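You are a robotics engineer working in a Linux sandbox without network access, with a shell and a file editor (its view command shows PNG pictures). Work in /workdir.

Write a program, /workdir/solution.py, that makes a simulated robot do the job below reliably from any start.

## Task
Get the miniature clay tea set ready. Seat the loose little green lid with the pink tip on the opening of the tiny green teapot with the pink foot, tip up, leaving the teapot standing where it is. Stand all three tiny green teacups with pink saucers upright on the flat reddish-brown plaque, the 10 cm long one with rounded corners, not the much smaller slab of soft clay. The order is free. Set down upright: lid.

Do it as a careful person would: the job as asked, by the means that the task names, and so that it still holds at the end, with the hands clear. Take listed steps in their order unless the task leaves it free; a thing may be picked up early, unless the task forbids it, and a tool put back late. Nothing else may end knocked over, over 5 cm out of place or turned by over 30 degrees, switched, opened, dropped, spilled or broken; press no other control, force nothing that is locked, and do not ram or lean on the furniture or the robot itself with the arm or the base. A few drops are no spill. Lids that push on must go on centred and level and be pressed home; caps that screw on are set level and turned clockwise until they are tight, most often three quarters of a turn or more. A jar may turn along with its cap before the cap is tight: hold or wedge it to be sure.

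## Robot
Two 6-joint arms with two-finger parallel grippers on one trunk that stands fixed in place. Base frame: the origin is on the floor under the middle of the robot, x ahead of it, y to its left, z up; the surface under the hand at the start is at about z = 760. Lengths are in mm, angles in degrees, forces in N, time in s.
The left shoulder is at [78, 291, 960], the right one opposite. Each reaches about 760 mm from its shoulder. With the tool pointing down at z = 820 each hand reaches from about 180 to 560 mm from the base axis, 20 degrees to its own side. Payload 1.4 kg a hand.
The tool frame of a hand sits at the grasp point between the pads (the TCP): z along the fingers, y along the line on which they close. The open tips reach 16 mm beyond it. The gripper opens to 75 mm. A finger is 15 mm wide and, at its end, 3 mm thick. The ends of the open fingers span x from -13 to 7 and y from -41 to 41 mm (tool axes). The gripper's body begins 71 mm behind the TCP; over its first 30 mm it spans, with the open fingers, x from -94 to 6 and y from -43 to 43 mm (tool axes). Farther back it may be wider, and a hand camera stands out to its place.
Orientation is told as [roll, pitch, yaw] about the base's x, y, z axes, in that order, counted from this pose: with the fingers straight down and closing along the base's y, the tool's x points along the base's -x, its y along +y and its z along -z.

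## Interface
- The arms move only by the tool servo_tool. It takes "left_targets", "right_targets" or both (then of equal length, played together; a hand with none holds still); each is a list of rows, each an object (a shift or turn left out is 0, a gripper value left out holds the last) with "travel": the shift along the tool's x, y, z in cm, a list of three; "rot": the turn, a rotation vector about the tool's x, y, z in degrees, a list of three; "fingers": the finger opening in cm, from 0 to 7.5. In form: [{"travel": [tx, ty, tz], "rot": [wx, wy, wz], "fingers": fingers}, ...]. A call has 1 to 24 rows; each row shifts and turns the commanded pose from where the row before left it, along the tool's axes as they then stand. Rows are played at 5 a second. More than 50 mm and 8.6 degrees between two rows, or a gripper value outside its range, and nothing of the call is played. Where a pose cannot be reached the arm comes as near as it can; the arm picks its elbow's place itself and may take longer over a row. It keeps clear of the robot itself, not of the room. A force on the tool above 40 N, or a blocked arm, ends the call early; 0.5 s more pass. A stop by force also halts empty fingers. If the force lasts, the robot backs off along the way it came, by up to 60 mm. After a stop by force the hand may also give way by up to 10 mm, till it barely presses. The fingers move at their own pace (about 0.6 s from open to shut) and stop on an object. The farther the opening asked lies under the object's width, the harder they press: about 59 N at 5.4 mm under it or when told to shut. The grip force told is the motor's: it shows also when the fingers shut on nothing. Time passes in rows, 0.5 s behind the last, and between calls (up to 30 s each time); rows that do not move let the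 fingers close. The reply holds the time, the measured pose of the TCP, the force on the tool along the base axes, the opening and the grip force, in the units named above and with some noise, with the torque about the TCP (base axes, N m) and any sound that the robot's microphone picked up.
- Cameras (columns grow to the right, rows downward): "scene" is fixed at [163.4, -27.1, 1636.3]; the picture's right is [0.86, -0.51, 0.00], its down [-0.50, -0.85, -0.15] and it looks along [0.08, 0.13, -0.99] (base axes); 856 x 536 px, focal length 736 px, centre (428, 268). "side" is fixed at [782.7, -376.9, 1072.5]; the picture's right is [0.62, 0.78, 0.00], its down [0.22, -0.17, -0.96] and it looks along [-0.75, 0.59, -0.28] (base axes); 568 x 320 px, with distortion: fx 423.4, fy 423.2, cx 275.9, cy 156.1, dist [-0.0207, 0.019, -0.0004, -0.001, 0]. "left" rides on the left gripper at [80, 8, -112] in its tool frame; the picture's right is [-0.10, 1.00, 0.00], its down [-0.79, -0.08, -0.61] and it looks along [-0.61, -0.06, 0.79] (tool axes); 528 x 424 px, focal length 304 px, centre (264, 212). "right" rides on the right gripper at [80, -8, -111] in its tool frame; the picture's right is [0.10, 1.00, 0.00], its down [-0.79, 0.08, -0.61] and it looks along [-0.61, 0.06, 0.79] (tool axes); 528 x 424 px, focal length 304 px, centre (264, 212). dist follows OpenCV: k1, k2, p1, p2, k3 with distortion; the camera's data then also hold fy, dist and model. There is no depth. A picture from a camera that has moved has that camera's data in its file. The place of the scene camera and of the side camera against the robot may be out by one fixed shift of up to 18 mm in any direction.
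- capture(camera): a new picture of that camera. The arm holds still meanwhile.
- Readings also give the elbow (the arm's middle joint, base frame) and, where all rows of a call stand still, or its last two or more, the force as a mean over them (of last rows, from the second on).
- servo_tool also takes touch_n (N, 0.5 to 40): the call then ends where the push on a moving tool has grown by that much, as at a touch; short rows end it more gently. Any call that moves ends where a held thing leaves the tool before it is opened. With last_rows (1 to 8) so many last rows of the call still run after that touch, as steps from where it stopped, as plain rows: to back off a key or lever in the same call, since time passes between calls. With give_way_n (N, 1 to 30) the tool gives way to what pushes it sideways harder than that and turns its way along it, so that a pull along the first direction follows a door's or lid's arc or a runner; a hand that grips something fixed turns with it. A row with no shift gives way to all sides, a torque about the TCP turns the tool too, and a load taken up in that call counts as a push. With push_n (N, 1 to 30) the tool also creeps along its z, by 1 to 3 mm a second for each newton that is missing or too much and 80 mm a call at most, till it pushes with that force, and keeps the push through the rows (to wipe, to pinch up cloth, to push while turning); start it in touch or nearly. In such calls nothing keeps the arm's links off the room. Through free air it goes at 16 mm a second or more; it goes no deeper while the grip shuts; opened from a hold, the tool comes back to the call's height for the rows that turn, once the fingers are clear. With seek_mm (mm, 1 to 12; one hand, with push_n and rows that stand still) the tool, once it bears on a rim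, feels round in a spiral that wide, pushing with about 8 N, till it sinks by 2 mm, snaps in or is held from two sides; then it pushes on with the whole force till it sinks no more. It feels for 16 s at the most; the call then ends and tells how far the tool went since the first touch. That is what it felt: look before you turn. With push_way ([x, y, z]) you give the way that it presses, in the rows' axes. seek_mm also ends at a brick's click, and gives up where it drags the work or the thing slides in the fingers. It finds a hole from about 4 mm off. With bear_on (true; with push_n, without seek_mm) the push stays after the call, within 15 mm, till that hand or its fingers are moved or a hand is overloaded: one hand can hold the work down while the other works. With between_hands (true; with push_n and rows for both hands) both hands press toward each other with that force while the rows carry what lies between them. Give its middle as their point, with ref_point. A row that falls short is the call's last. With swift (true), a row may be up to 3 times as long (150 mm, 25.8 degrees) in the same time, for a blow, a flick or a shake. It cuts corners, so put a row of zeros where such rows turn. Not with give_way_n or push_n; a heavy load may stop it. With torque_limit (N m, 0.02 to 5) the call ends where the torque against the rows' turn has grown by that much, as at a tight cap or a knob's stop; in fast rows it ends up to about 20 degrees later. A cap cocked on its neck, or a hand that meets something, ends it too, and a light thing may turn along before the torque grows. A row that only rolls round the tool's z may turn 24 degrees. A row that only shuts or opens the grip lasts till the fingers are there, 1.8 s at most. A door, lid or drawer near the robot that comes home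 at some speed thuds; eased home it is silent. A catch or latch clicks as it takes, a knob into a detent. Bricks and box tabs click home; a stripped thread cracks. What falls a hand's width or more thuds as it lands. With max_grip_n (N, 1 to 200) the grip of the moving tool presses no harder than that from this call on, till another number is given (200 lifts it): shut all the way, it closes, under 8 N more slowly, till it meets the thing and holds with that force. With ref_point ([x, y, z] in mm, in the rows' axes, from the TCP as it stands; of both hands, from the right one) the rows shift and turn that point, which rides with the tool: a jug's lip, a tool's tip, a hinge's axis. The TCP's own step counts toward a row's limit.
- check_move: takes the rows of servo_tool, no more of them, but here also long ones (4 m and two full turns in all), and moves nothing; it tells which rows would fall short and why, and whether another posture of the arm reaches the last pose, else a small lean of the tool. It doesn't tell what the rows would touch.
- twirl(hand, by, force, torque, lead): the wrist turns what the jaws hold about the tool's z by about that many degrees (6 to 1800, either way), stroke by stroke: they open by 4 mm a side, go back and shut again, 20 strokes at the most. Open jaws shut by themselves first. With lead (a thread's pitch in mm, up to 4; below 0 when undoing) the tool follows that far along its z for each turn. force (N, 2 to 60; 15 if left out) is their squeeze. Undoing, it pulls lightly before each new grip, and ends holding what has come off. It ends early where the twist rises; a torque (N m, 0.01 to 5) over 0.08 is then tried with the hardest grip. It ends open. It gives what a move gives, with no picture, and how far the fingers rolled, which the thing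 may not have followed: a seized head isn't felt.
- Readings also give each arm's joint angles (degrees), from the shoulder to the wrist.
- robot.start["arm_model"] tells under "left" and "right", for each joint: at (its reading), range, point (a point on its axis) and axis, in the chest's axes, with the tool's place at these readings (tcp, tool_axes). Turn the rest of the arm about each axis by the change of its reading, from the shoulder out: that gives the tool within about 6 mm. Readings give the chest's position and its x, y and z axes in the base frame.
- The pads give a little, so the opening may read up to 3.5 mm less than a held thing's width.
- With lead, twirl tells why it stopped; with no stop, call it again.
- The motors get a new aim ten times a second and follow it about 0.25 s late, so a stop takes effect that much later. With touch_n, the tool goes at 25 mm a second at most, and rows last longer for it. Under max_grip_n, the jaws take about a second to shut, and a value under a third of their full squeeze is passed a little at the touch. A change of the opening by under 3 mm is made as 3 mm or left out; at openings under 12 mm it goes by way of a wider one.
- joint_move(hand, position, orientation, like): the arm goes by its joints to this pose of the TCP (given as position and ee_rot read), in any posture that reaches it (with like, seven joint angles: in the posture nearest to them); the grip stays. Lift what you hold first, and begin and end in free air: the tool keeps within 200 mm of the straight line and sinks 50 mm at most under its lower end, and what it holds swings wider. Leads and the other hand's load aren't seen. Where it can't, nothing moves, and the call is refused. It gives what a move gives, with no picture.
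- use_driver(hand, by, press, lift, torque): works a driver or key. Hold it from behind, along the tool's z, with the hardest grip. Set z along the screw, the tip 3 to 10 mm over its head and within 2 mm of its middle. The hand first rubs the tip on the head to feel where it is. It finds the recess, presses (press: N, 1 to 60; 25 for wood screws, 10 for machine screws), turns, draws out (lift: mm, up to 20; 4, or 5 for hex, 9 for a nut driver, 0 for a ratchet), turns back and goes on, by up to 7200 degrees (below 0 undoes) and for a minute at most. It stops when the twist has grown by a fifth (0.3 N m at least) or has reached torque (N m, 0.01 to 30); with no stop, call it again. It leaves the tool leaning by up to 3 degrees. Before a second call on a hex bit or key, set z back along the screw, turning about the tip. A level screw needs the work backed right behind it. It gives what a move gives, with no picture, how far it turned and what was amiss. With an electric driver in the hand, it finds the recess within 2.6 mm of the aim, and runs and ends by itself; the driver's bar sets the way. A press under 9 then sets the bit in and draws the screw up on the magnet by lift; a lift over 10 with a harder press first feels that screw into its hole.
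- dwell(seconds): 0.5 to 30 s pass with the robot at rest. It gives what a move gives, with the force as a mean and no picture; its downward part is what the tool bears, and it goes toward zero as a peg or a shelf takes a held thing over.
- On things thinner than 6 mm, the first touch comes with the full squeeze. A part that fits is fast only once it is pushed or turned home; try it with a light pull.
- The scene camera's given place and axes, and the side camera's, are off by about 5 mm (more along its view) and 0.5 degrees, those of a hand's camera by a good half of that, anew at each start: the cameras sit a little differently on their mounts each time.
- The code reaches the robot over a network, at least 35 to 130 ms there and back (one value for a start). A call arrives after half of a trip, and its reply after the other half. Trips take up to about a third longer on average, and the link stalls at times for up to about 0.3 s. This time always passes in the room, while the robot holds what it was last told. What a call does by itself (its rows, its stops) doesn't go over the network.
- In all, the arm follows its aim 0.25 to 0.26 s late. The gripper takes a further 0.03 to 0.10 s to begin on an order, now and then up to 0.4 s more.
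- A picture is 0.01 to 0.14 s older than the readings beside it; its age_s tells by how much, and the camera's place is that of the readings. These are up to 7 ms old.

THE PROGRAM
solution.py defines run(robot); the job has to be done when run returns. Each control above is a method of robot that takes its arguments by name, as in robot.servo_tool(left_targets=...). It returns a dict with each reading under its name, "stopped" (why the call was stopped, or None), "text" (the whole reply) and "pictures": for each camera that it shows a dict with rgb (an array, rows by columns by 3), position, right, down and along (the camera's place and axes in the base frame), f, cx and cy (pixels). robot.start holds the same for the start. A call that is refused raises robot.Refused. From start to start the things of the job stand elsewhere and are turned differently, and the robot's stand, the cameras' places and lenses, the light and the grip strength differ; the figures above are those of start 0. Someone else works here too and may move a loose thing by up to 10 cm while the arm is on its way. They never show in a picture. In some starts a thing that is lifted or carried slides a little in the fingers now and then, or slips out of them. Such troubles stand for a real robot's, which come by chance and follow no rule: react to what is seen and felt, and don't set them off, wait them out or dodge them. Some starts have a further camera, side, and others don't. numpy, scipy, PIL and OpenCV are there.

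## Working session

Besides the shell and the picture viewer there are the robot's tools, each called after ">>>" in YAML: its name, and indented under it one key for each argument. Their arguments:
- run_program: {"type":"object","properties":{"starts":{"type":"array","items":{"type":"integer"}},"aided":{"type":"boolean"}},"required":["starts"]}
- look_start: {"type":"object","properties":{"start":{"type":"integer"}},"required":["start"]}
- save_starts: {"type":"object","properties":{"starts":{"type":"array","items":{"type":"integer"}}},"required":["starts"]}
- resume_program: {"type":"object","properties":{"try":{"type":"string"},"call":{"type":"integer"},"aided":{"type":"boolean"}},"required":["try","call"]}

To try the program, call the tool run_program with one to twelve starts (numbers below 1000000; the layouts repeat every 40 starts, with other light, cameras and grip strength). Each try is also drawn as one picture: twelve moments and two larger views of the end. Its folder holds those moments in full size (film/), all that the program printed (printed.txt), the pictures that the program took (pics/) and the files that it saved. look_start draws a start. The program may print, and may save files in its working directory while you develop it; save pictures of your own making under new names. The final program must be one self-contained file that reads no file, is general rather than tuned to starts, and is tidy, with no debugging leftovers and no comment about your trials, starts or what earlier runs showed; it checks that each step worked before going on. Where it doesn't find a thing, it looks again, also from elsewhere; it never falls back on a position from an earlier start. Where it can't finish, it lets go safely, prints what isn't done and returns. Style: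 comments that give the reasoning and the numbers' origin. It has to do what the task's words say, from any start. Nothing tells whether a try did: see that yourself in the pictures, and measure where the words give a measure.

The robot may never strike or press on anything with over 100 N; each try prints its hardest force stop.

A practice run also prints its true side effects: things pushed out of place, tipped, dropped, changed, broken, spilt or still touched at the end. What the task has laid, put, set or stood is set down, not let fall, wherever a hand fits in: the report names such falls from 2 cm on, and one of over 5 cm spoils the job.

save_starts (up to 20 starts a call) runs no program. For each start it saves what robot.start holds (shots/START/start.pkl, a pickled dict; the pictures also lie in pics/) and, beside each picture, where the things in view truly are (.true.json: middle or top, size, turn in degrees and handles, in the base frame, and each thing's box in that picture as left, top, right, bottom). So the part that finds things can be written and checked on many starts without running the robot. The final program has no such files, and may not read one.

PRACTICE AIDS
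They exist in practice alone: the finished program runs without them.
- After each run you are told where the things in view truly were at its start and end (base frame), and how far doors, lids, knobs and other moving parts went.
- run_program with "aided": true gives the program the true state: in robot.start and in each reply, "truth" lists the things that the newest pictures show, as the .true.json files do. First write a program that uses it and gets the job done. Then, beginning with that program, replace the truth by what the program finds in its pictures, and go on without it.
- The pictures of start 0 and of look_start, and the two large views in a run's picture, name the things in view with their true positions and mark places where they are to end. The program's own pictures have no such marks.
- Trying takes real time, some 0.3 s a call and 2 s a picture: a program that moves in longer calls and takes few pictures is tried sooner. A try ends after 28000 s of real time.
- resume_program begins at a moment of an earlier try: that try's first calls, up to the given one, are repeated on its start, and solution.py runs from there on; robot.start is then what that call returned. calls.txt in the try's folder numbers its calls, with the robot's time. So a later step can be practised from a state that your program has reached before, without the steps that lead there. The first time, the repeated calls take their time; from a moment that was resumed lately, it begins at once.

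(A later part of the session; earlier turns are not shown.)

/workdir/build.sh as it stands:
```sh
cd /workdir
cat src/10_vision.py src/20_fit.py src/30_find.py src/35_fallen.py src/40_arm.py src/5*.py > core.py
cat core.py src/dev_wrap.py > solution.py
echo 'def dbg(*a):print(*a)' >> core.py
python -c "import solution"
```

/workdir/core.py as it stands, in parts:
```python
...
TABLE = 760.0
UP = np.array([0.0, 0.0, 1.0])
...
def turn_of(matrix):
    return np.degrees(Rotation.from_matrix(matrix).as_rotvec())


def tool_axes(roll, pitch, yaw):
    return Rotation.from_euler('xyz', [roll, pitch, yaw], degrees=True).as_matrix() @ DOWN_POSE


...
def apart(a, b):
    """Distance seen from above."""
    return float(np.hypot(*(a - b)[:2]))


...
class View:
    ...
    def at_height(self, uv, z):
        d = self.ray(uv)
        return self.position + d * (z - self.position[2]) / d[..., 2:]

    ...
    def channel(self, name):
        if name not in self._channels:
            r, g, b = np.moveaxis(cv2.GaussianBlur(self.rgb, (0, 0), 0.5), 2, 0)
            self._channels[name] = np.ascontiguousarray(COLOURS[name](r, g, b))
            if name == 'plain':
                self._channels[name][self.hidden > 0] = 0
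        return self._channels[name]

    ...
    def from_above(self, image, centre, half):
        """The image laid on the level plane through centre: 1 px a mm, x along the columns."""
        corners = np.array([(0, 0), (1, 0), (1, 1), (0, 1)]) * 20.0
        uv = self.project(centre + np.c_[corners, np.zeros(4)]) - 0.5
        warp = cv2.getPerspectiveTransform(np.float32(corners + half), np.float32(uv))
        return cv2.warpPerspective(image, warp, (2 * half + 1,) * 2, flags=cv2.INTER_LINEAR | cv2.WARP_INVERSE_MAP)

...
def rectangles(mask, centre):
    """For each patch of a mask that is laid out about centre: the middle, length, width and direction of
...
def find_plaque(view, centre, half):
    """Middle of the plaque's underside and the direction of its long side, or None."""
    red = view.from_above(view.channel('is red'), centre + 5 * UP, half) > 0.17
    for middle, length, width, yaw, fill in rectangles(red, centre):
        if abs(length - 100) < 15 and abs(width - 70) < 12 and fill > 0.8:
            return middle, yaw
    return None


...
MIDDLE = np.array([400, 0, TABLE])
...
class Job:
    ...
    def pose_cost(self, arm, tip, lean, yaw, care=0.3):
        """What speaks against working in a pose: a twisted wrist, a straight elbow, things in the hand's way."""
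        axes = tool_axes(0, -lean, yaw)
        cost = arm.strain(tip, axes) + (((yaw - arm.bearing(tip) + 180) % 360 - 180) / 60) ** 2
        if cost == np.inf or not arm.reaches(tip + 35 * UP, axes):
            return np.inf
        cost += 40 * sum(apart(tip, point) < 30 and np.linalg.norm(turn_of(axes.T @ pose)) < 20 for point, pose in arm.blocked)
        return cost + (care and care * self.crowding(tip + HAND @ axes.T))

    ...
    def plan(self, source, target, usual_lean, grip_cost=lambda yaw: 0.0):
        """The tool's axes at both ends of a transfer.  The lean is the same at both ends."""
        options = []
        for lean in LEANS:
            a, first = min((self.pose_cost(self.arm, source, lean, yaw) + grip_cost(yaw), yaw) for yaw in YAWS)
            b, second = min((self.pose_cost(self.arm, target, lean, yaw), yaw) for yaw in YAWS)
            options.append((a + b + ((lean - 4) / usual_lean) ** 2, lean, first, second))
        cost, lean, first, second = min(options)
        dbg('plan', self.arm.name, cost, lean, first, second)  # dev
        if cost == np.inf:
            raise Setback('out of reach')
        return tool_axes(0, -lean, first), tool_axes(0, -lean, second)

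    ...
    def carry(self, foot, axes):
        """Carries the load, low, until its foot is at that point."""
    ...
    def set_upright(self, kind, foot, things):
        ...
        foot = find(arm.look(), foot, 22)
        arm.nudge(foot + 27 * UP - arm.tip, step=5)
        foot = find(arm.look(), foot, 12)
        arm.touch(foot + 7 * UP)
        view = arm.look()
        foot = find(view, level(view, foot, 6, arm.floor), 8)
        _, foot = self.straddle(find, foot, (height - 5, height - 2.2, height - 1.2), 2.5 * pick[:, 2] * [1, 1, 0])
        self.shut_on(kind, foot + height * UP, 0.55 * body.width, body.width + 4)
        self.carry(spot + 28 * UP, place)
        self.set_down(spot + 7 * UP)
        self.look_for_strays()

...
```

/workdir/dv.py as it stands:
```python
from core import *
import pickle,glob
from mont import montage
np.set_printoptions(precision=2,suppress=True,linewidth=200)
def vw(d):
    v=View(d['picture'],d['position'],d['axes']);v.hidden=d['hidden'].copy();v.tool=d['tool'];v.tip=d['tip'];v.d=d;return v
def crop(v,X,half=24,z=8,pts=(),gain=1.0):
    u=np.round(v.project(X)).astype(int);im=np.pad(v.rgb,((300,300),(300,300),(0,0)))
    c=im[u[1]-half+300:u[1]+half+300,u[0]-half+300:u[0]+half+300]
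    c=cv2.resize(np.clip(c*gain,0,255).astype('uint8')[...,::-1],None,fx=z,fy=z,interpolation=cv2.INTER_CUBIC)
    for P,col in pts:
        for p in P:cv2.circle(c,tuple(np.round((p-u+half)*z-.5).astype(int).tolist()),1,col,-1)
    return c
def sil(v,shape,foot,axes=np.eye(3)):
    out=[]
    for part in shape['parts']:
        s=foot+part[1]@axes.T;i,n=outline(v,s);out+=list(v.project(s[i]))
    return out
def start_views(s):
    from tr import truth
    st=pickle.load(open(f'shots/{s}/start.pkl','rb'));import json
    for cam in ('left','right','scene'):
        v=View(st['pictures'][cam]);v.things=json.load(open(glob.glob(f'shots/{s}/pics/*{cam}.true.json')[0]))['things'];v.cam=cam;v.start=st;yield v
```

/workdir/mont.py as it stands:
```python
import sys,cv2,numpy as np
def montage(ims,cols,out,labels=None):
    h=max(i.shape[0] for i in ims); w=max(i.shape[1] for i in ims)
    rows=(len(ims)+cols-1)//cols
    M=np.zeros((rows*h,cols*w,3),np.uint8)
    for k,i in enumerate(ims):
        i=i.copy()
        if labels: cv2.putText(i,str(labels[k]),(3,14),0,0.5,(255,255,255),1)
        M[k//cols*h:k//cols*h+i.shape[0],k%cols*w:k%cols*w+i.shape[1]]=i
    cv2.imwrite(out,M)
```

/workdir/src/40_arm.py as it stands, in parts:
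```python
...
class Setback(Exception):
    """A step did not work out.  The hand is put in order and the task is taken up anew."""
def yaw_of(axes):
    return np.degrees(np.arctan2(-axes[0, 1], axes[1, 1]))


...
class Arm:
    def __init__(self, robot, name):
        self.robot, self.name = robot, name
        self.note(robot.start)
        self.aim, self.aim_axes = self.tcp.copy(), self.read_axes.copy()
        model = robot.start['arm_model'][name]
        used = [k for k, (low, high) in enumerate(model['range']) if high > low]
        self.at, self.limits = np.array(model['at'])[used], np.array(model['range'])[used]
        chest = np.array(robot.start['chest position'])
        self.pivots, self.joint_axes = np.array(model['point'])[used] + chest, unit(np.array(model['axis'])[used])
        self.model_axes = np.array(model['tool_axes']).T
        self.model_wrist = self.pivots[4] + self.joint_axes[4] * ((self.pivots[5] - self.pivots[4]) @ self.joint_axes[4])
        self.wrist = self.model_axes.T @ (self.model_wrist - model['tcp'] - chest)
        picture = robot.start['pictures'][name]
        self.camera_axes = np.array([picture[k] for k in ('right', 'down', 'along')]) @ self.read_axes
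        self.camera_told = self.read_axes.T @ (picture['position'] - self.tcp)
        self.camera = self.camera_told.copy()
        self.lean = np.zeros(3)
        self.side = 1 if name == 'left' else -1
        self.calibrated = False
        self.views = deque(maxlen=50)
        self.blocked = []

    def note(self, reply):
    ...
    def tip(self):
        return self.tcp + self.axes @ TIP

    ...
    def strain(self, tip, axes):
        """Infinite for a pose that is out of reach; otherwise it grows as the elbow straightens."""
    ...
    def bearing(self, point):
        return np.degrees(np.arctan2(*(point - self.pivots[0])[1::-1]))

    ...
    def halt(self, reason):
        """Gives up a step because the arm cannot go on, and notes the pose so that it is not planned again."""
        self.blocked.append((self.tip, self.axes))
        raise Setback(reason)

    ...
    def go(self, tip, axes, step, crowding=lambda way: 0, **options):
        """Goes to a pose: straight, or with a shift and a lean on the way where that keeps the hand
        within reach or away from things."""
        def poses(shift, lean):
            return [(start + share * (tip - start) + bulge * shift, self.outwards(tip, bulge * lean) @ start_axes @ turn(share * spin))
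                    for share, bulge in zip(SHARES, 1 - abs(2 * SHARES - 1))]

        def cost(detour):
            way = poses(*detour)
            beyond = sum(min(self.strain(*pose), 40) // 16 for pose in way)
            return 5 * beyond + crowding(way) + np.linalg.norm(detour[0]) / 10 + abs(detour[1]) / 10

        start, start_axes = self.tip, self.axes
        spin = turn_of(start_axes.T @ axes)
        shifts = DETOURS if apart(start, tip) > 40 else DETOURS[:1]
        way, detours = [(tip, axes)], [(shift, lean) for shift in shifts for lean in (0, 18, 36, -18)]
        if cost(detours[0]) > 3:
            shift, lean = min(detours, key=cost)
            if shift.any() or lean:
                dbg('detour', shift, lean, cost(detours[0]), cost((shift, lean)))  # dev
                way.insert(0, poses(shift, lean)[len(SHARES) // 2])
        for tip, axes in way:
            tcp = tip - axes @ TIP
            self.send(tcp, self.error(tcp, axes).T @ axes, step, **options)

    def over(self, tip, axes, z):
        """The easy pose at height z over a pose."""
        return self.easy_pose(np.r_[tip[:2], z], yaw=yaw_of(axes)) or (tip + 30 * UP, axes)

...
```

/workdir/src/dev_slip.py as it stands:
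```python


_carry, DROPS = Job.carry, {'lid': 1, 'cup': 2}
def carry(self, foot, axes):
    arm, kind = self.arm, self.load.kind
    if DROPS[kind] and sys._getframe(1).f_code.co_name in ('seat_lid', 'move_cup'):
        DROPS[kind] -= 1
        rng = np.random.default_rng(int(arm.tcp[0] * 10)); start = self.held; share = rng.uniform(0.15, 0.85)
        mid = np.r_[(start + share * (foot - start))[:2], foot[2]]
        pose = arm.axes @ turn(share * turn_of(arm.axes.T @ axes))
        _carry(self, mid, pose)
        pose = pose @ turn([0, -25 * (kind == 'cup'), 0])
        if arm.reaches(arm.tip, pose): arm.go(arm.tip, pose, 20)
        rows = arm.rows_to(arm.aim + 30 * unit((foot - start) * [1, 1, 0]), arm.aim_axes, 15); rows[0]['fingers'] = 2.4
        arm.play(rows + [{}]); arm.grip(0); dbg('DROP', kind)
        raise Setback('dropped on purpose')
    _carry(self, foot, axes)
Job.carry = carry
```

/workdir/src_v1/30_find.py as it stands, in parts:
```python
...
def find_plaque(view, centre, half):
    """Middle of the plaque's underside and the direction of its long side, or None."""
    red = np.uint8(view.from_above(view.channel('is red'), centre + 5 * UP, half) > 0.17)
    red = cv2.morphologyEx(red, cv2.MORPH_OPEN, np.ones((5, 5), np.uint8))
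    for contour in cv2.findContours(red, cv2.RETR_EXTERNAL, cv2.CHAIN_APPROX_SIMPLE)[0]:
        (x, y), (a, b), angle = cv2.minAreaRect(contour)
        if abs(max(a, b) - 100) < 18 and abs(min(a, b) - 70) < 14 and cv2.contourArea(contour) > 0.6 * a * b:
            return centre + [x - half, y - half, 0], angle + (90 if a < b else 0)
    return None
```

```bash
cd /workdir && python - <<'EOF'
def sub(s,a,b):
    assert s.count(a)==1,(a,s.count(a))
    return s.replace(a,b)
p='src/40_arm.py'; s=open(p).read()
s=sub(s,"        self.blocked = []\n","        self.goal, self.blocked = (self.tip, self.axes), []\n")
s=sub(s,"self.blocked.append((self.tip, self.axes))","self.blocked.append(self.goal)")
s=sub(s,"""        start, start_axes = self.tip, self.axes
        spin = turn_of(start_axes.T @ axes)
        shifts""","""        if abs(yaw_of(axes) - yaw_of(self.axes)) > 165:
            self.go(*self.over(self.tip, tool_axes(0, 0, (yaw_of(axes) + yaw_of(self.axes)) / 2), self.tip[2]), step)
        start, start_axes, self.goal = self.tip, self.axes, (tip, axes)
        spin = turn_of(start_axes.T @ axes)
        shifts""")
open(p,'w').write(s)
p='src/50_job.py'; s=open(p).read()
s=sub(s,"""        axes = tool_axes(0, -lean, yaw)
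        cost = arm.strain(tip, axes) + (((yaw - arm.bearing(tip) + 180) % 360 - 180) / 60) ** 2
        if cost == np.inf or not""","""        axes, yaw = tool_axes(0, -lean, yaw), (yaw + 180) % 360 - 180
        cost = arm.strain(tip, axes) + ((yaw - arm.bearing(tip)) / 60) ** 2
        if cost == np.inf or abs(yaw) > 130 or not""")
s=sub(s,"""        if cost == np.inf:
            raise Setback('the toppled thing lies out of reach')""","""        if cost > 30:
            raise Setback('the toppled thing lies out of reach, or among other things')""")
s=sub(s,"self.carry(spot + 28 * UP, place)","self.carry(spot + 38 * UP, place)")
open(p,'w').write(s)
EOF
sh build.sh; cat core.py src/dev_wrap.py src/dev_slip.py > solution.py; python -c "import solution"
```

```text
(no output)
```

>>> run_program:
  starts: [79,80,90,95,61,110]
  aided: true

```text
start 79: the program ran to its end; ended at 709 s after 531 calls; force stops 1, the hardest at 40 N; side effects: none; picture: runs/037_start79/film.png
truly, at the start (base frame, mm): clay teapot lid middle [245.0, 229.0, 766.0], turned 107.0 degrees; clay teapot middle [517.0, 224.0, 771.0], turned 155.0 degrees; clay teacup with pressed-on saucer middle [454.0, -122.0, 770.0], turned 19.0 degrees; clay base plaque top [330.0, 50.0, 766.0], turned -90.0 degrees; clay teacup with pressed-on saucer middle [465.0, -86.0, 769.0], turned -128.0 degrees; clay teacup with pressed-on saucer middle [442.0, -44.0, 769.0], turned 9.0 degrees; clay base plaque middle [330.0, 50.0, 763.0], turned -90.0 degrees; orange clay figurine middle [462.0, 67.0, 779.0], turned -90.0 degrees; clay ox middle [489.0, 73.0, 787.0], turned -90.0 degrees; clay watermelon half middle [533.0, 74.0, 800.0], turned -90.0 degrees; clay watermelon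 half middle [530.0, 64.0, 800.0], turned -90.0 degrees; clay watermelon middle [534.0, 52.0, 804.0], turned -90.0 degrees; clay strawberry middle [548.0, 71.0, 801.0], turned -90.0 degrees; small wooden tray middle [465.0, -85.0, 764.0], turned -90.0 degrees; clay fruit cart middle [546.0, 61.0, 780.0], turned -90.0 degrees; clay apple middle [555.0, 63.0, 802.0], turned -90.0 degrees
truly, at the end (base frame, mm): clay teapot lid middle [519.0, 222.0, 786.0], turned 103.0 degrees; clay teapot middle [517.0, 224.0, 771.0], turned 155.0 degrees; clay teacup with pressed-on saucer middle [323.0, 77.0, 772.0], turned -139.0 degrees; clay base plaque top [330.0, 50.0, 766.0], turned -90.0 degrees; clay teacup with pressed-on saucer middle [324.0, 22.0, 771.0], turned -116.0 degrees; clay teacup with pressed-on saucer middle [347.0, 56.0, 771.0], turned 67.0 degrees; clay plum middle [459.0, -360.0, 773.0], turned -40.0 degrees; clay lemon middle [459.0, -326.0, 773.0], turned -90.0 degrees; clay flatbread middle [459.0, -290.0, 769.0], turned -90.0 degrees; clay plate middle [457.0, -252.0, 769.0], turned -90.0 degrees; clay cooking pot middle [499.0, -336.0, 774.0], turned -90.0 degrees; clay water pitcher middle [503.0, -302.0, 776.0], turned -90.0 degrees; banding wheel plate middle [290.0, -580.0, 814.0], turned to -0.0 degrees (shut 0.0, open 360.0); clay plate middle [457.0, -218.0, 769.0], turned -90.0 degrees; clay griddle middle [497.0, -260.0, 770.0], turned -110.0 degrees; display board middle [515.0, -290.0, 764.0], turned -90.0 degrees
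truly, parts that move: banding wheel plate turns from 0 (shut) to 360 (open) degrees: -0 at the start, -0 to -0 on the way, -0 at the end; clay house door turns from 0 (shut) to 100 (open) degrees: 38 at the start, 38 to 38 on the way, 38 at the end
lid True cups True
114 pictures; dropped on purpose; dropped on purpose; something is in the way of the fingers; dropped on purpose; stopped in row 1 (right hand): the force o

start 80: the program ran to its end; ended at 544 s after 387 calls; force stops 0; side effects: none; picture: runs/037_start80/film.png
truly, at the start (base frame, mm): clay teapot lid middle [258.0, 226.0, 766.0], turned 67.0 degrees; clay teapot middle [381.0, 160.0, 771.0], turned -77.0 degrees; clay teacup with pressed-on saucer middle [420.0, -43.0, 770.0], turned 47.0 degrees; clay base plaque top [280.0, 50.0, 766.0], turned -90.0 degrees; clay teacup with pressed-on saucer middle [415.0, -86.0, 769.0], turned -128.0 degrees; clay teacup with pressed-on saucer middle [368.0, -68.0, 765.0], turned 169.0 degrees; small wooden tray middle [415.0, -85.0, 764.0], turned -90.0 degrees; clay plate middle [407.0, -218.0, 769.0], turned -90.0 degrees; blue clay figurine middle [535.0, 235.0, 782.0], turned -90.0 degrees; clay base plaque middle [280.0, 50.0, 763.0], turned -90.0 degrees; clay doll middle [544.0, 217.0, 784.0], turned -90.0 degrees; clay cooking stove middle [443.0, -212.0, 774.0], turned -82.0 degrees; orange clay figurine middle [412.0, 67.0, 779.0], turned -90.0 degrees; clay ox middle [439.0, 74.0, 787.0], turned -90.0 degrees; clay plate middle [407.0, -252.0, 769.0], turned -90.0 degrees; clay watermelon half middle [483.0, 74.0, 800.0], turned -90.0 degrees
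truly, at the end (base frame, mm): clay teapot lid middle [381.0, 162.0, 786.0], turned 137.0 degrees; clay teapot middle [381.0, 160.0, 771.0], turned -77.0 degrees; clay teacup with pressed-on saucer middle [277.0, 75.0, 772.0], turned 38.0 degrees; clay base plaque top [280.0, 50.0, 766.0], turned -90.0 degrees; clay teacup with pressed-on saucer middle [292.0, 53.0, 771.0], turned -140.0 degrees; clay teacup with pressed-on saucer middle [273.0, 24.0, 771.0], turned -139.0 degrees; clay plum middle [409.0, -360.0, 773.0], turned -40.0 degrees; clay lemon middle [409.0, -326.0, 773.0], turned -90.0 degrees; clay flatbread middle [409.0, -290.0, 769.0], turned -90.0 degrees; clay pail middle [451.0, -372.0, 777.0], turned -90.0 degrees; clay cooking pot middle [449.0, -336.0, 774.0], turned -90.0 degrees; clay water pitcher middle [453.0, -302.0, 776.0], turned -90.0 degrees; clay plate middle [407.0, -252.0, 769.0], turned -90.0 degrees; clay griddle middle [447.0, -260.0, 770.0], turned -110.0 degrees; display board middle [465.0, -290.0, 764.0], turned -90.0 degrees; clay plate middle [407.0, -218.0, 769.0], turned -90.0 degrees
lid True cups True
88 pictures; dropped on purpose; dropped on purpose; dropped on purpose

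start 90: the program ran to its end; ended at 581 s after 430 calls; force stops 0; side effects: none; picture: runs/037_start90/film.png
truly, at the start (base frame, mm): clay teapot lid middle [391.0, 131.0, 766.0], turned 125.0 degrees; clay teapot middle [417.0, 251.0, 771.0], turned 64.0 degrees; clay teacup with pressed-on saucer middle [442.0, -121.0, 770.0], turned -24.0 degrees; clay base plaque top [330.0, 50.0, 766.0], turned -90.0 degrees; clay teacup with pressed-on saucer middle [465.0, -86.0, 769.0], turned -128.0 degrees; clay teacup with pressed-on saucer middle [512.0, -45.0, 765.0], turned 14.0 degrees; clay plate middle [457.0, -218.0, 769.0], turned -90.0 degrees; small wooden tray middle [465.0, -85.0, 764.0], turned -90.0 degrees; clay cooking stove middle [493.0, -212.0, 774.0], turned -82.0 degrees; clay plate middle [457.0, -252.0, 769.0], turned -90.0 degrees; clay griddle middle [497.0, -260.0, 770.0], turned -110.0 degrees; clay flatbread middle [459.0, -290.0, 769.0], turned -90.0 degrees; clay water well middle [557.0, -217.0, 793.0], turned -80.0 degrees; clay lemon middle [459.0, -326.0, 773.0], turned -90.0 degrees; clay water pitcher middle [503.0, -302.0, 776.0], turned -90.0 degrees; clay base plaque middle [330.0, 50.0, 763.0], turned -90.0 degrees
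truly, at the end (base frame, mm): clay teapot lid middle [416.0, 249.0, 786.0], turned 153.0 degrees; clay teapot middle [417.0, 251.0, 771.0], turned 64.0 degrees; clay teacup with pressed-on saucer middle [325.0, 25.0, 772.0], turned 26.0 degrees; clay base plaque top [330.0, 50.0, 766.0], turned -90.0 degrees; clay teacup with pressed-on saucer middle [341.0, 52.0, 771.0], turned -142.0 degrees; clay teacup with pressed-on saucer middle [328.0, 82.0, 771.0], turned 69.0 degrees; clay plum middle [459.0, -360.0, 773.0], turned -40.0 degrees; clay lemon middle [459.0, -326.0, 773.0], turned -90.0 degrees; clay flatbread middle [459.0, -290.0, 769.0], turned -90.0 degrees; clay plate middle [457.0, -252.0, 769.0], turned -90.0 degrees; clay cooking pot middle [499.0, -336.0, 774.0], turned -90.0 degrees; clay pail middle [501.0, -372.0, 777.0], turned -90.0 degrees; clay water pitcher middle [503.0, -302.0, 776.0], turned -90.0 degrees; banding wheel plate middle [290.0, -580.0, 814.0], turned to -0.0 degrees (shut 0.0, open 360.0); clay plate middle [457.0, -218.0, 769.0], turned -90.0 degrees; clay griddle middle [497.0, -260.0, 770.0], turned -110.0 degrees
truly, parts that move: banding wheel plate turns from 0 (shut) to 360 (open) degrees: -0 at the start, -0 to -0 on the way, -0 at the end; clay house door turns from 0 (shut) to 100 (open) degrees: 38 at the start, 38 to 38 on the way, 38 at the end
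lid True cups True
97 pictures; dropped on purpose; dropped on purpose; dropped on purpose

start 95: the program ran to its end; ended at 592 s after 421 calls; force stops 0; side effects: none; picture: runs/037_start95/film.png
truly, at the start (base frame, mm): clay teapot lid middle [355.0, 184.0, 766.0], turned 118.0 degrees; clay teapot middle [435.0, 170.0, 771.0], turned 80.0 degrees; clay teacup with pressed-on saucer middle [444.0, 28.0, 766.0], turned 180.0 degrees; clay base plaque top [330.0, 100.0, 766.0], turned -90.0 degrees; clay teacup with pressed-on saucer middle [465.0, -36.0, 769.0], turned -128.0 degrees; clay teacup with pressed-on saucer middle [441.0, -77.0, 769.0], turned 180.0 degrees; clay base plaque middle [330.0, 100.0, 763.0], turned -90.0 degrees; clay plate middle [457.0, -168.0, 769.0], turned -90.0 degrees; orange clay figurine middle [462.0, 117.0, 779.0], turned -90.0 degrees; clay plate middle [457.0, -202.0, 769.0], turned -90.0 degrees; small wooden tray middle [465.0, -35.0, 764.0], turned -90.0 degrees; clay ox middle [490.0, 123.0, 787.0], turned -90.0 degrees; clay cooking stove middle [493.0, -162.0, 774.0], turned -82.0 degrees; clay flatbread middle [459.0, -240.0, 769.0], turned -90.0 degrees; clay watermelon half middle [533.0, 124.0, 800.0], turned -90.0 degrees; clay watermelon half middle [530.0, 114.0, 800.0], turned -90.0 degrees
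truly, at the end (base frame, mm): clay teapot lid middle [436.0, 167.0, 786.0], turned -39.0 degrees; clay teapot middle [437.0, 169.0, 771.0], turned 81.0 degrees; clay teacup with pressed-on saucer middle [321.0, 73.0, 772.0], turned -64.0 degrees; clay base plaque top [329.0, 101.0, 766.0], turned -90.0 degrees; clay teacup with pressed-on saucer middle [338.0, 101.0, 771.0], turned -150.0 degrees; clay teacup with pressed-on saucer middle [325.0, 131.0, 771.0], turned -169.0 degrees; banding wheel plate middle [290.0, -530.0, 814.0], turned to -0.0 degrees (shut 0.0, open 360.0); clay lemon middle [459.0, -276.0, 773.0], turned -90.0 degrees; clay pail middle [501.0, -322.0, 777.0], turned -90.0 degrees; clay flatbread middle [459.0, -240.0, 769.0], turned -90.0 degrees; clay cooking pot middle [499.0, -286.0, 774.0], turned -90.0 degrees; banding wheel middle [290.0, -530.0, 778.0], turned -90.0 degrees; clay water pitcher middle [503.0, -252.0, 776.0], turned -90.0 degrees; clay plate middle [457.0, -202.0, 769.0], turned -90.0 degrees; clay charpai cot middle [557.0, -306.0, 778.0], turned -98.0 degrees; display board middle [515.0, -240.0, 764.0], turned -90.0 degrees
truly, parts that move: banding wheel plate turns from 0 (shut) to 360 (open) degrees: -0 at the start, -0 to -0 on the way, -0 at the end
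lid True cups True
90 pictures; dropped on purpose; dropped on purpose; dropped on purpose

start 61: the program ran to its end; ended at 674 s after 501 calls; force stops 0; side effects: none; picture: runs/037_start61/film.png
truly, at the start (base frame, mm): clay teapot lid middle [351.0, 154.0, 766.0], turned -54.0 degrees; clay teapot middle [421.0, 143.0, 771.0], turned -179.0 degrees; clay teacup with pressed-on saucer middle [464.0, -129.0, 770.0], turned -140.0 degrees; clay base plaque top [330.0, 50.0, 766.0], turned -90.0 degrees; clay teacup with pressed-on saucer middle [465.0, -86.0, 769.0], turned -128.0 degrees; clay teacup with pressed-on saucer middle [481.0, -46.0, 769.0], turned -12.0 degrees; orange clay figurine middle [462.0, 67.0, 779.0], turned -90.0 degrees; clay plate middle [457.0, -218.0, 769.0], turned -90.0 degrees; clay base plaque middle [330.0, 50.0, 763.0], turned -90.0 degrees; clay plate middle [457.0, -252.0, 769.0], turned -90.0 degrees; clay ox middle [489.0, 73.0, 787.0], turned -90.0 degrees; clay cooking stove middle [493.0, -212.0, 774.0], turned -82.0 degrees; clay flatbread middle [459.0, -290.0, 769.0], turned -90.0 degrees; clay watermelon half middle [533.0, 74.0, 800.0], turned -90.0 degrees; clay watermelon half middle [530.0, 64.0, 800.0], turned -90.0 degrees; small wooden tray middle [465.0, -85.0, 764.0], turned -90.0 degrees
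truly, at the end (base frame, mm): clay teapot lid middle [423.0, 143.0, 786.0], turned 25.0 degrees; clay teapot middle [421.0, 143.0, 771.0], turned -179.0 degrees; clay teacup with pressed-on saucer middle [323.0, 22.0, 772.0], turned -135.0 degrees; clay base plaque top [330.0, 50.0, 766.0], turned -90.0 degrees; clay teacup with pressed-on saucer middle [345.0, 50.0, 771.0], turned -105.0 degrees; clay teacup with pressed-on saucer middle [326.0, 80.0, 771.0], turned 89.0 degrees; clay plum middle [459.0, -360.0, 773.0], turned -40.0 degrees; clay lemon middle [459.0, -326.0, 773.0], turned -90.0 degrees; clay flatbread middle [459.0, -290.0, 769.0], turned -90.0 degrees; clay plate middle [457.0, -252.0, 769.0], turned -90.0 degrees; clay cooking pot middle [499.0, -336.0, 774.0], turned -90.0 degrees; clay pail middle [501.0, -372.0, 777.0], turned -90.0 degrees; clay water pitcher middle [503.0, -302.0, 776.0], turned -90.0 degrees; banding wheel plate middle [290.0, -580.0, 814.0], turned to -0.0 degrees (shut 0.0, open 360.0); clay plate middle [457.0, -218.0, 769.0], turned -90.0 degrees; clay griddle middle [497.0, -260.0, 770.0], turned -110.0 degrees
truly, parts that move: banding wheel plate turns from 0 (shut) to 360 (open) degrees: -0 at the start, -0 to -0 on the way, -0 at the end
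lid True cups True
117 pictures; dropped on purpose; dropped on purpose; dropped on purpose

start 110: the program ran to its end; ended at 1892 s after 1184 calls; force stops 0; side effects: none; picture: runs/037_start110/film.png
truly, at the start (base frame, mm): clay teapot lid middle [359.0, 229.0, 766.0], turned 172.0 degrees; clay teapot middle [583.0, 299.0, 771.0], turned 159.0 degrees; clay teacup with pressed-on saucer middle [512.0, -68.0, 770.0], turned -70.0 degrees; clay base plaque top [380.0, 100.0, 766.0], turned -90.0 degrees; clay teacup with pressed-on saucer middle [515.0, -36.0, 769.0], turned -128.0 degrees; clay teacup with pressed-on saucer middle [558.0, -13.0, 765.0], turned -98.0 degrees; clay base plaque middle [380.0, 100.0, 763.0], turned -90.0 degrees; small wooden tray middle [515.0, -35.0, 764.0], turned -90.0 degrees; clay plate middle [507.0, -168.0, 769.0], turned -90.0 degrees; clay plate middle [507.0, -202.0, 769.0], turned -90.0 degrees; clay cooking stove middle [543.0, -162.0, 774.0], turned -82.0 degrees; clay flatbread middle [509.0, -240.0, 769.0], turned -90.0 degrees; clay griddle middle [547.0, -210.0, 770.0], turned -110.0 degrees; orange clay figurine middle [512.0, 117.0, 779.0], turned -90.0 degrees; clay lemon middle [509.0, -276.0, 773.0], turned -90.0 degrees; clay water pitcher middle [553.0, -252.0, 776.0], turned -90.0 degrees
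truly, at the end (base frame, mm): clay teapot lid middle [585.0, 299.0, 786.0], turned 89.0 degrees; clay teapot middle [583.0, 299.0, 771.0], turned 160.0 degrees; clay teacup with pressed-on saucer middle [513.0, -67.0, 770.0], turned -70.0 degrees; clay base plaque top [380.0, 100.0, 766.0], turned -90.0 degrees; clay teacup with pressed-on saucer middle [422.0, 53.0, 765.0], turned -106.0 degrees; clay teacup with pressed-on saucer middle [558.0, -13.0, 765.0], turned -98.0 degrees; banding wheel plate middle [340.0, -530.0, 814.0], turned to -0.0 degrees (shut 0.0, open 360.0); banding wheel middle [340.0, -530.0, 778.0], turned -90.0 degrees; clay plum middle [509.0, -310.0, 773.0], turned -40.0 degrees; clay lemon middle [509.0, -276.0, 773.0], turned -90.0 degrees; clay flatbread middle [509.0, -240.0, 769.0], turned -90.0 degrees; clay pail middle [551.0, -322.0, 777.0], turned -90.0 degrees; clay cooking pot middle [549.0, -286.0, 774.0], turned -90.0 degrees; clay plate middle [507.0, -202.0, 769.0], turned -90.0 degrees; clay water pitcher middle [553.0, -252.0, 776.0], turned -90.0 degrees; clay plate middle [507.0, -168.0, 769.0], turned -90.0 degrees
truly, parts that move: banding wheel plate turns from 0 (shut) to 360 (open) degrees: -0 at the start, -0 to -0 on the way, -0 at the end; clay house door turns from 0 (shut) to 100 (open) degrees: 38 at the start, 38 to 38 on the way, 38 at the end
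lid True cups False
388 pictures; dropped on purpose; dropped on purpose; the plaque is not to be seen; the plaque is not to be seen; the plaque is not to be seen; the plaque is not to be seen; the plaque is not to be seen; the plaque is not to be seen; the plaque is not to be seen; the plaque is not to be seen; the plaque is not to be seen; the plaque is not to be seen; the plaque is not to be seen; the plaque is not to be seen; the plaque is not to be seen; the plaque is not to be seen; the plaque is not to be seen; the plaque is not to be seen; the plaque is not to be seen; the plaque is not to be seen; the plaque is not to be seen; the plaque is not to be seen; the plaque is not to be seen; the plaque is not to be seen; the plaque is not to be seen
```

```bash
cd /workdir && grep -v -e raw -e press -e slide runs/037_start110/dbg.txt | cut -c1-150 | grep -n -B12 -m1 "plaque is not"; echo; grep -v -e raw -e slide runs/037_start79/dbg.txt | cut -c1-220 | grep -B22 -A6 "stopped in row"; grep -B12 -A3 "in the way" runs/037_start79/dbg.txt | cut -c1-200
```

```text
46- 53   264 cup [521.45 -36.78 760.  ] 220.00 [ 1.   -0.04 -0.  ] -31.43
47- 54   276 touch 3.45
48- 54   276 floor 1.53
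49- 56   284 straddle 0 [2.73 0.2  4.8 ] 3.82
50- 56   290 straddle 1 [-1.4   0.58  6.77] 7.13
51- 57   290 straddle 1 [-1.33 -1.09  6.8 ] 7.48
52- 57   294 straddle 2 [1.09 0.19 7.27] 6.86
53- 58   294 straddle 2 [1.02 0.89 7.3 ] 6.77
54- 58   297 shut 8.90 [0.98 1.06 7.07]
55- 58   306 DROP cup
56- 58   306 SETBACK dropped on purpose
57- 58   313 strays [[430.0, 50.0]]
58: 65   340 SETBACK the plaque is not to be seen

 77   495 press 3 5.81 12.38
 77   496 touch 2.16
 77   496 floor 1.76
 79   504 straddle 0 [5.1  3.98 6.  ] 5.49
 79   509 straddle 1 [2.05 0.37 6.9 ] 6.71
 80   509 straddle 1 [2.07 0.75 7.07] 6.87
 80   511 shut 9.80 [2.35 0.23 6.9 ]
 81   515 spot [ -9.62 -11.96 -30.84]
 81   523 press 3 6.98 12.86
 81   524 touch 2.58
 82   530 placed 2
 87   545 turn 105.00 -170 -24.28 32 -350 -32 60.00
 88   549 match 0.61 [7.11 4.71 0.  ]
 89   550 match 0.54 [-1.5  -0.65  0.  ]
 89   556 press 2 5.92 13.31
 89   557 touch 6.51
 90   557 match 0.44 [ 4.55 -0.19  0.  ]
 91   562 match 0.51 [-1.47 -0.98  0.  ]
 91   562 straddle 0 [4.01 1.79 6.53] 2.67
 91   568 straddle 1 [-0.41 -0.15  6.46] 5.84
 92   568 match 0.45 [-0.37  0.34  0.  ]
 92   568 straddle 1 [ 0.37 -0.28  6.85] 5.74
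 92   570 STOP stopped in row 1 (right hand): the force on the tool passed its limit at 40 N (the readings are from after the stop); the commanded pose is now the measured one [0.76 0.32 1.18]
 92   570 SETBACK stopped in row 1 (right hand): the force on the tool passed its limit at 40 N (the readings are from after the stop); the commanded pose is now the measured one
 92   576    tilt teacup wit (411.0, -80.0, 766.0) 103
 92   576 strays [[344.0, 51.0], [325.0, 19.0], [414.0, -82.0], [462.0, -111.0]]
 93   580 placed 2
 98   595 turn 105.00 -160 -15.24 9 -340 -32 60.00
 99   599 match 0.55 [1.22 1.38 0.  ]
100   600 match 0.56 [-0.94 -0.41  0.  ]
 57   310 cup [444.43 -55.03 760.  ] 250.00 [-1.  0.  0.] -14.00
 58   322 press 4 7.01 14.31
 58   322 touch 1.56
 58   322 floor 1.13
 59   329    raw 3.47
 60   335 straddle 0 [ 1.26  5.24 10.41] 10.02
 60   339    raw 3.19
 60   344 straddle 1 [ 0.54 -1.59  9.83] 9.87
 60   348    raw 3.17
 60   354 straddle 2 [ 0.76 -0.98 10.03] 10.02
 60   358    raw 2.72
 61   363 straddle 3 [-1.4  -0.23  9.91] 10.03
 61   367 SETBACK something is in the way of the fingers
 61   374 strays [[435.0, -62.0]]
 62   377 placed 0
 63   380 plan right 1.88 4 45.00 52.50
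```

```bash
cd /workdir && python - <<'EOF'
from dv import *
L=pickle.load(open('runs/037_start110/log.pkl','rb'))
ims=[];lab=[]
for i in (58,59,60,61):
    d=L[i];v=vw(d);c=np.array([380,100,760.])
    red=v.from_above(v.channel('is red'),c+5*UP,110)
    print(i,d['tag'],[(np.round(m),round(a),round(b),round(f,2)) for m,a,b,y,f in rectangles(red>0.17,c) if a>50])
    ims+= [cv2.resize((v.from_above(v.rgb,c+5*UP,110)*1.2).clip(0,255).astype('uint8')[...,::-1],(330,330)), cv2.resize(np.dstack([np.uint8(red>0.17)*255]*3),(330,330))];lab+=[str(i)]*2
montage(ims,4,'v/a.png',lab)
EOF
```

```text
58 observe [(array([389., 100., 760.]), 101, 84, 0.83)]
59 visit [(array([390.,  98., 760.]), 103, 84, 0.79)]
60 visit [(array([406.,  96., 760.]), 100, 45, 0.63)]
61 visit []
```

View /workdir/v/a.png

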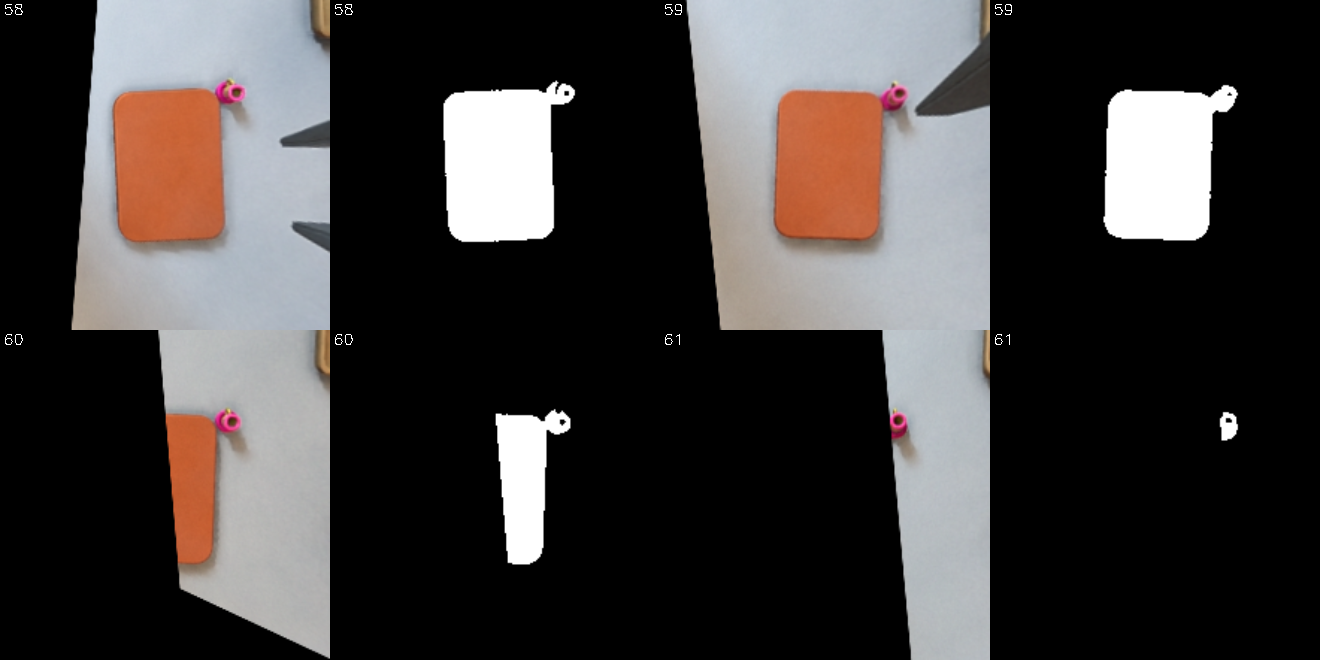

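```bash
cd /workdir && cp core.py core_old.py && python - <<'EOF'
def sub(s,a,b):
    assert s.count(a)==1,(a,s.count(a))
    return s.replace(a,b)
p='src/30_find.py'; s=open(p).read()
s=sub(s,"""    red = view.from_above(view.channel('is red'), centre + 5 * UP, half) > 0.17
""","""    red = np.uint8(view.from_above(view.channel('is red'), centre + 5 * UP, half) > 0.17)
    red = cv2.fillPoly(red, cv2.findContours(red, cv2.RETR_EXTERNAL, cv2.CHAIN_APPROX_SIMPLE)[0], 1)
    red = cv2.morphologyEx(red, cv2.MORPH_OPEN, cv2.getStructuringElement(cv2.MORPH_ELLIPSE, (27, 27)))
""")
open(p,'w').write(s)
EOF
sh build.sh; cat > an55.py <<'EOF'
from dv import *
import core_old, collections
C=collections.Counter();diff=[];ims=[];lab=[]
for f in sorted(glob.glob('runs/033*/log.pkl'))+sorted(glob.glob('runs/037*/log.pkl')):
    L=pickle.load(open(f,'rb'))[:110]
    for i,d in enumerate(L):
        if d['tag'] not in('observe','visit'):continue
        v=vw(d);c=v.at_height(v.centre-(0,60),TABLE)
        a,b=core_old.find_plaque(v,c,220),find_plaque(v,c,220)
        C[(bool(a),bool(b))]+=1
        if a and b:diff.append((apart(a[0],b[0]),abs((a[1]-b[1]+90)%180-90)))
        if bool(a)!=bool(b) and len(ims)<18:
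            ims.append(cv2.resize((v.from_above(v.rgb,(a or b)[0]+5*UP,90)*1.2).clip(0,255).astype('uint8')[...,::-1],(200,200)));lab.append('%s.%d %s'%(f[14:17],i,'old' if a else 'new'))
print(C,np.percentile(diff,[50,95,100],axis=0))
n=0
for s in range(40):
    v=[v for v in start_views(s) if v.cam=='scene'][0]
    n+=np.array([bool(core_old.find_plaque(v,MIDDLE,350)),bool(find_plaque(v,MIDDLE,350))])
for f in glob.glob('runs/03[37]*/scenes.pkl'):
    v=View(pickle.load(open(f,'rb'))[0][0]);print(bool(core_old.find_plaque(v,MIDDLE,350)),bool(find_plaque(v,MIDDLE,350)),end='; ')
print(n);montage(ims,6,'v/a.png',lab)
EOF
python an55.py
```

```text
Counter({(False, False): 263, (True, True): 187, (False, True): 18, (True, False): 8}) [[0.   0.  ]
 [0.5  1.1 ]
 [7.73 5.29]]
True True; True True; True True; True True; True True; True True; True True; True True; True True; True True; True True; True True; True True; True True; True True; True True; True True; True True; [30 31]
```

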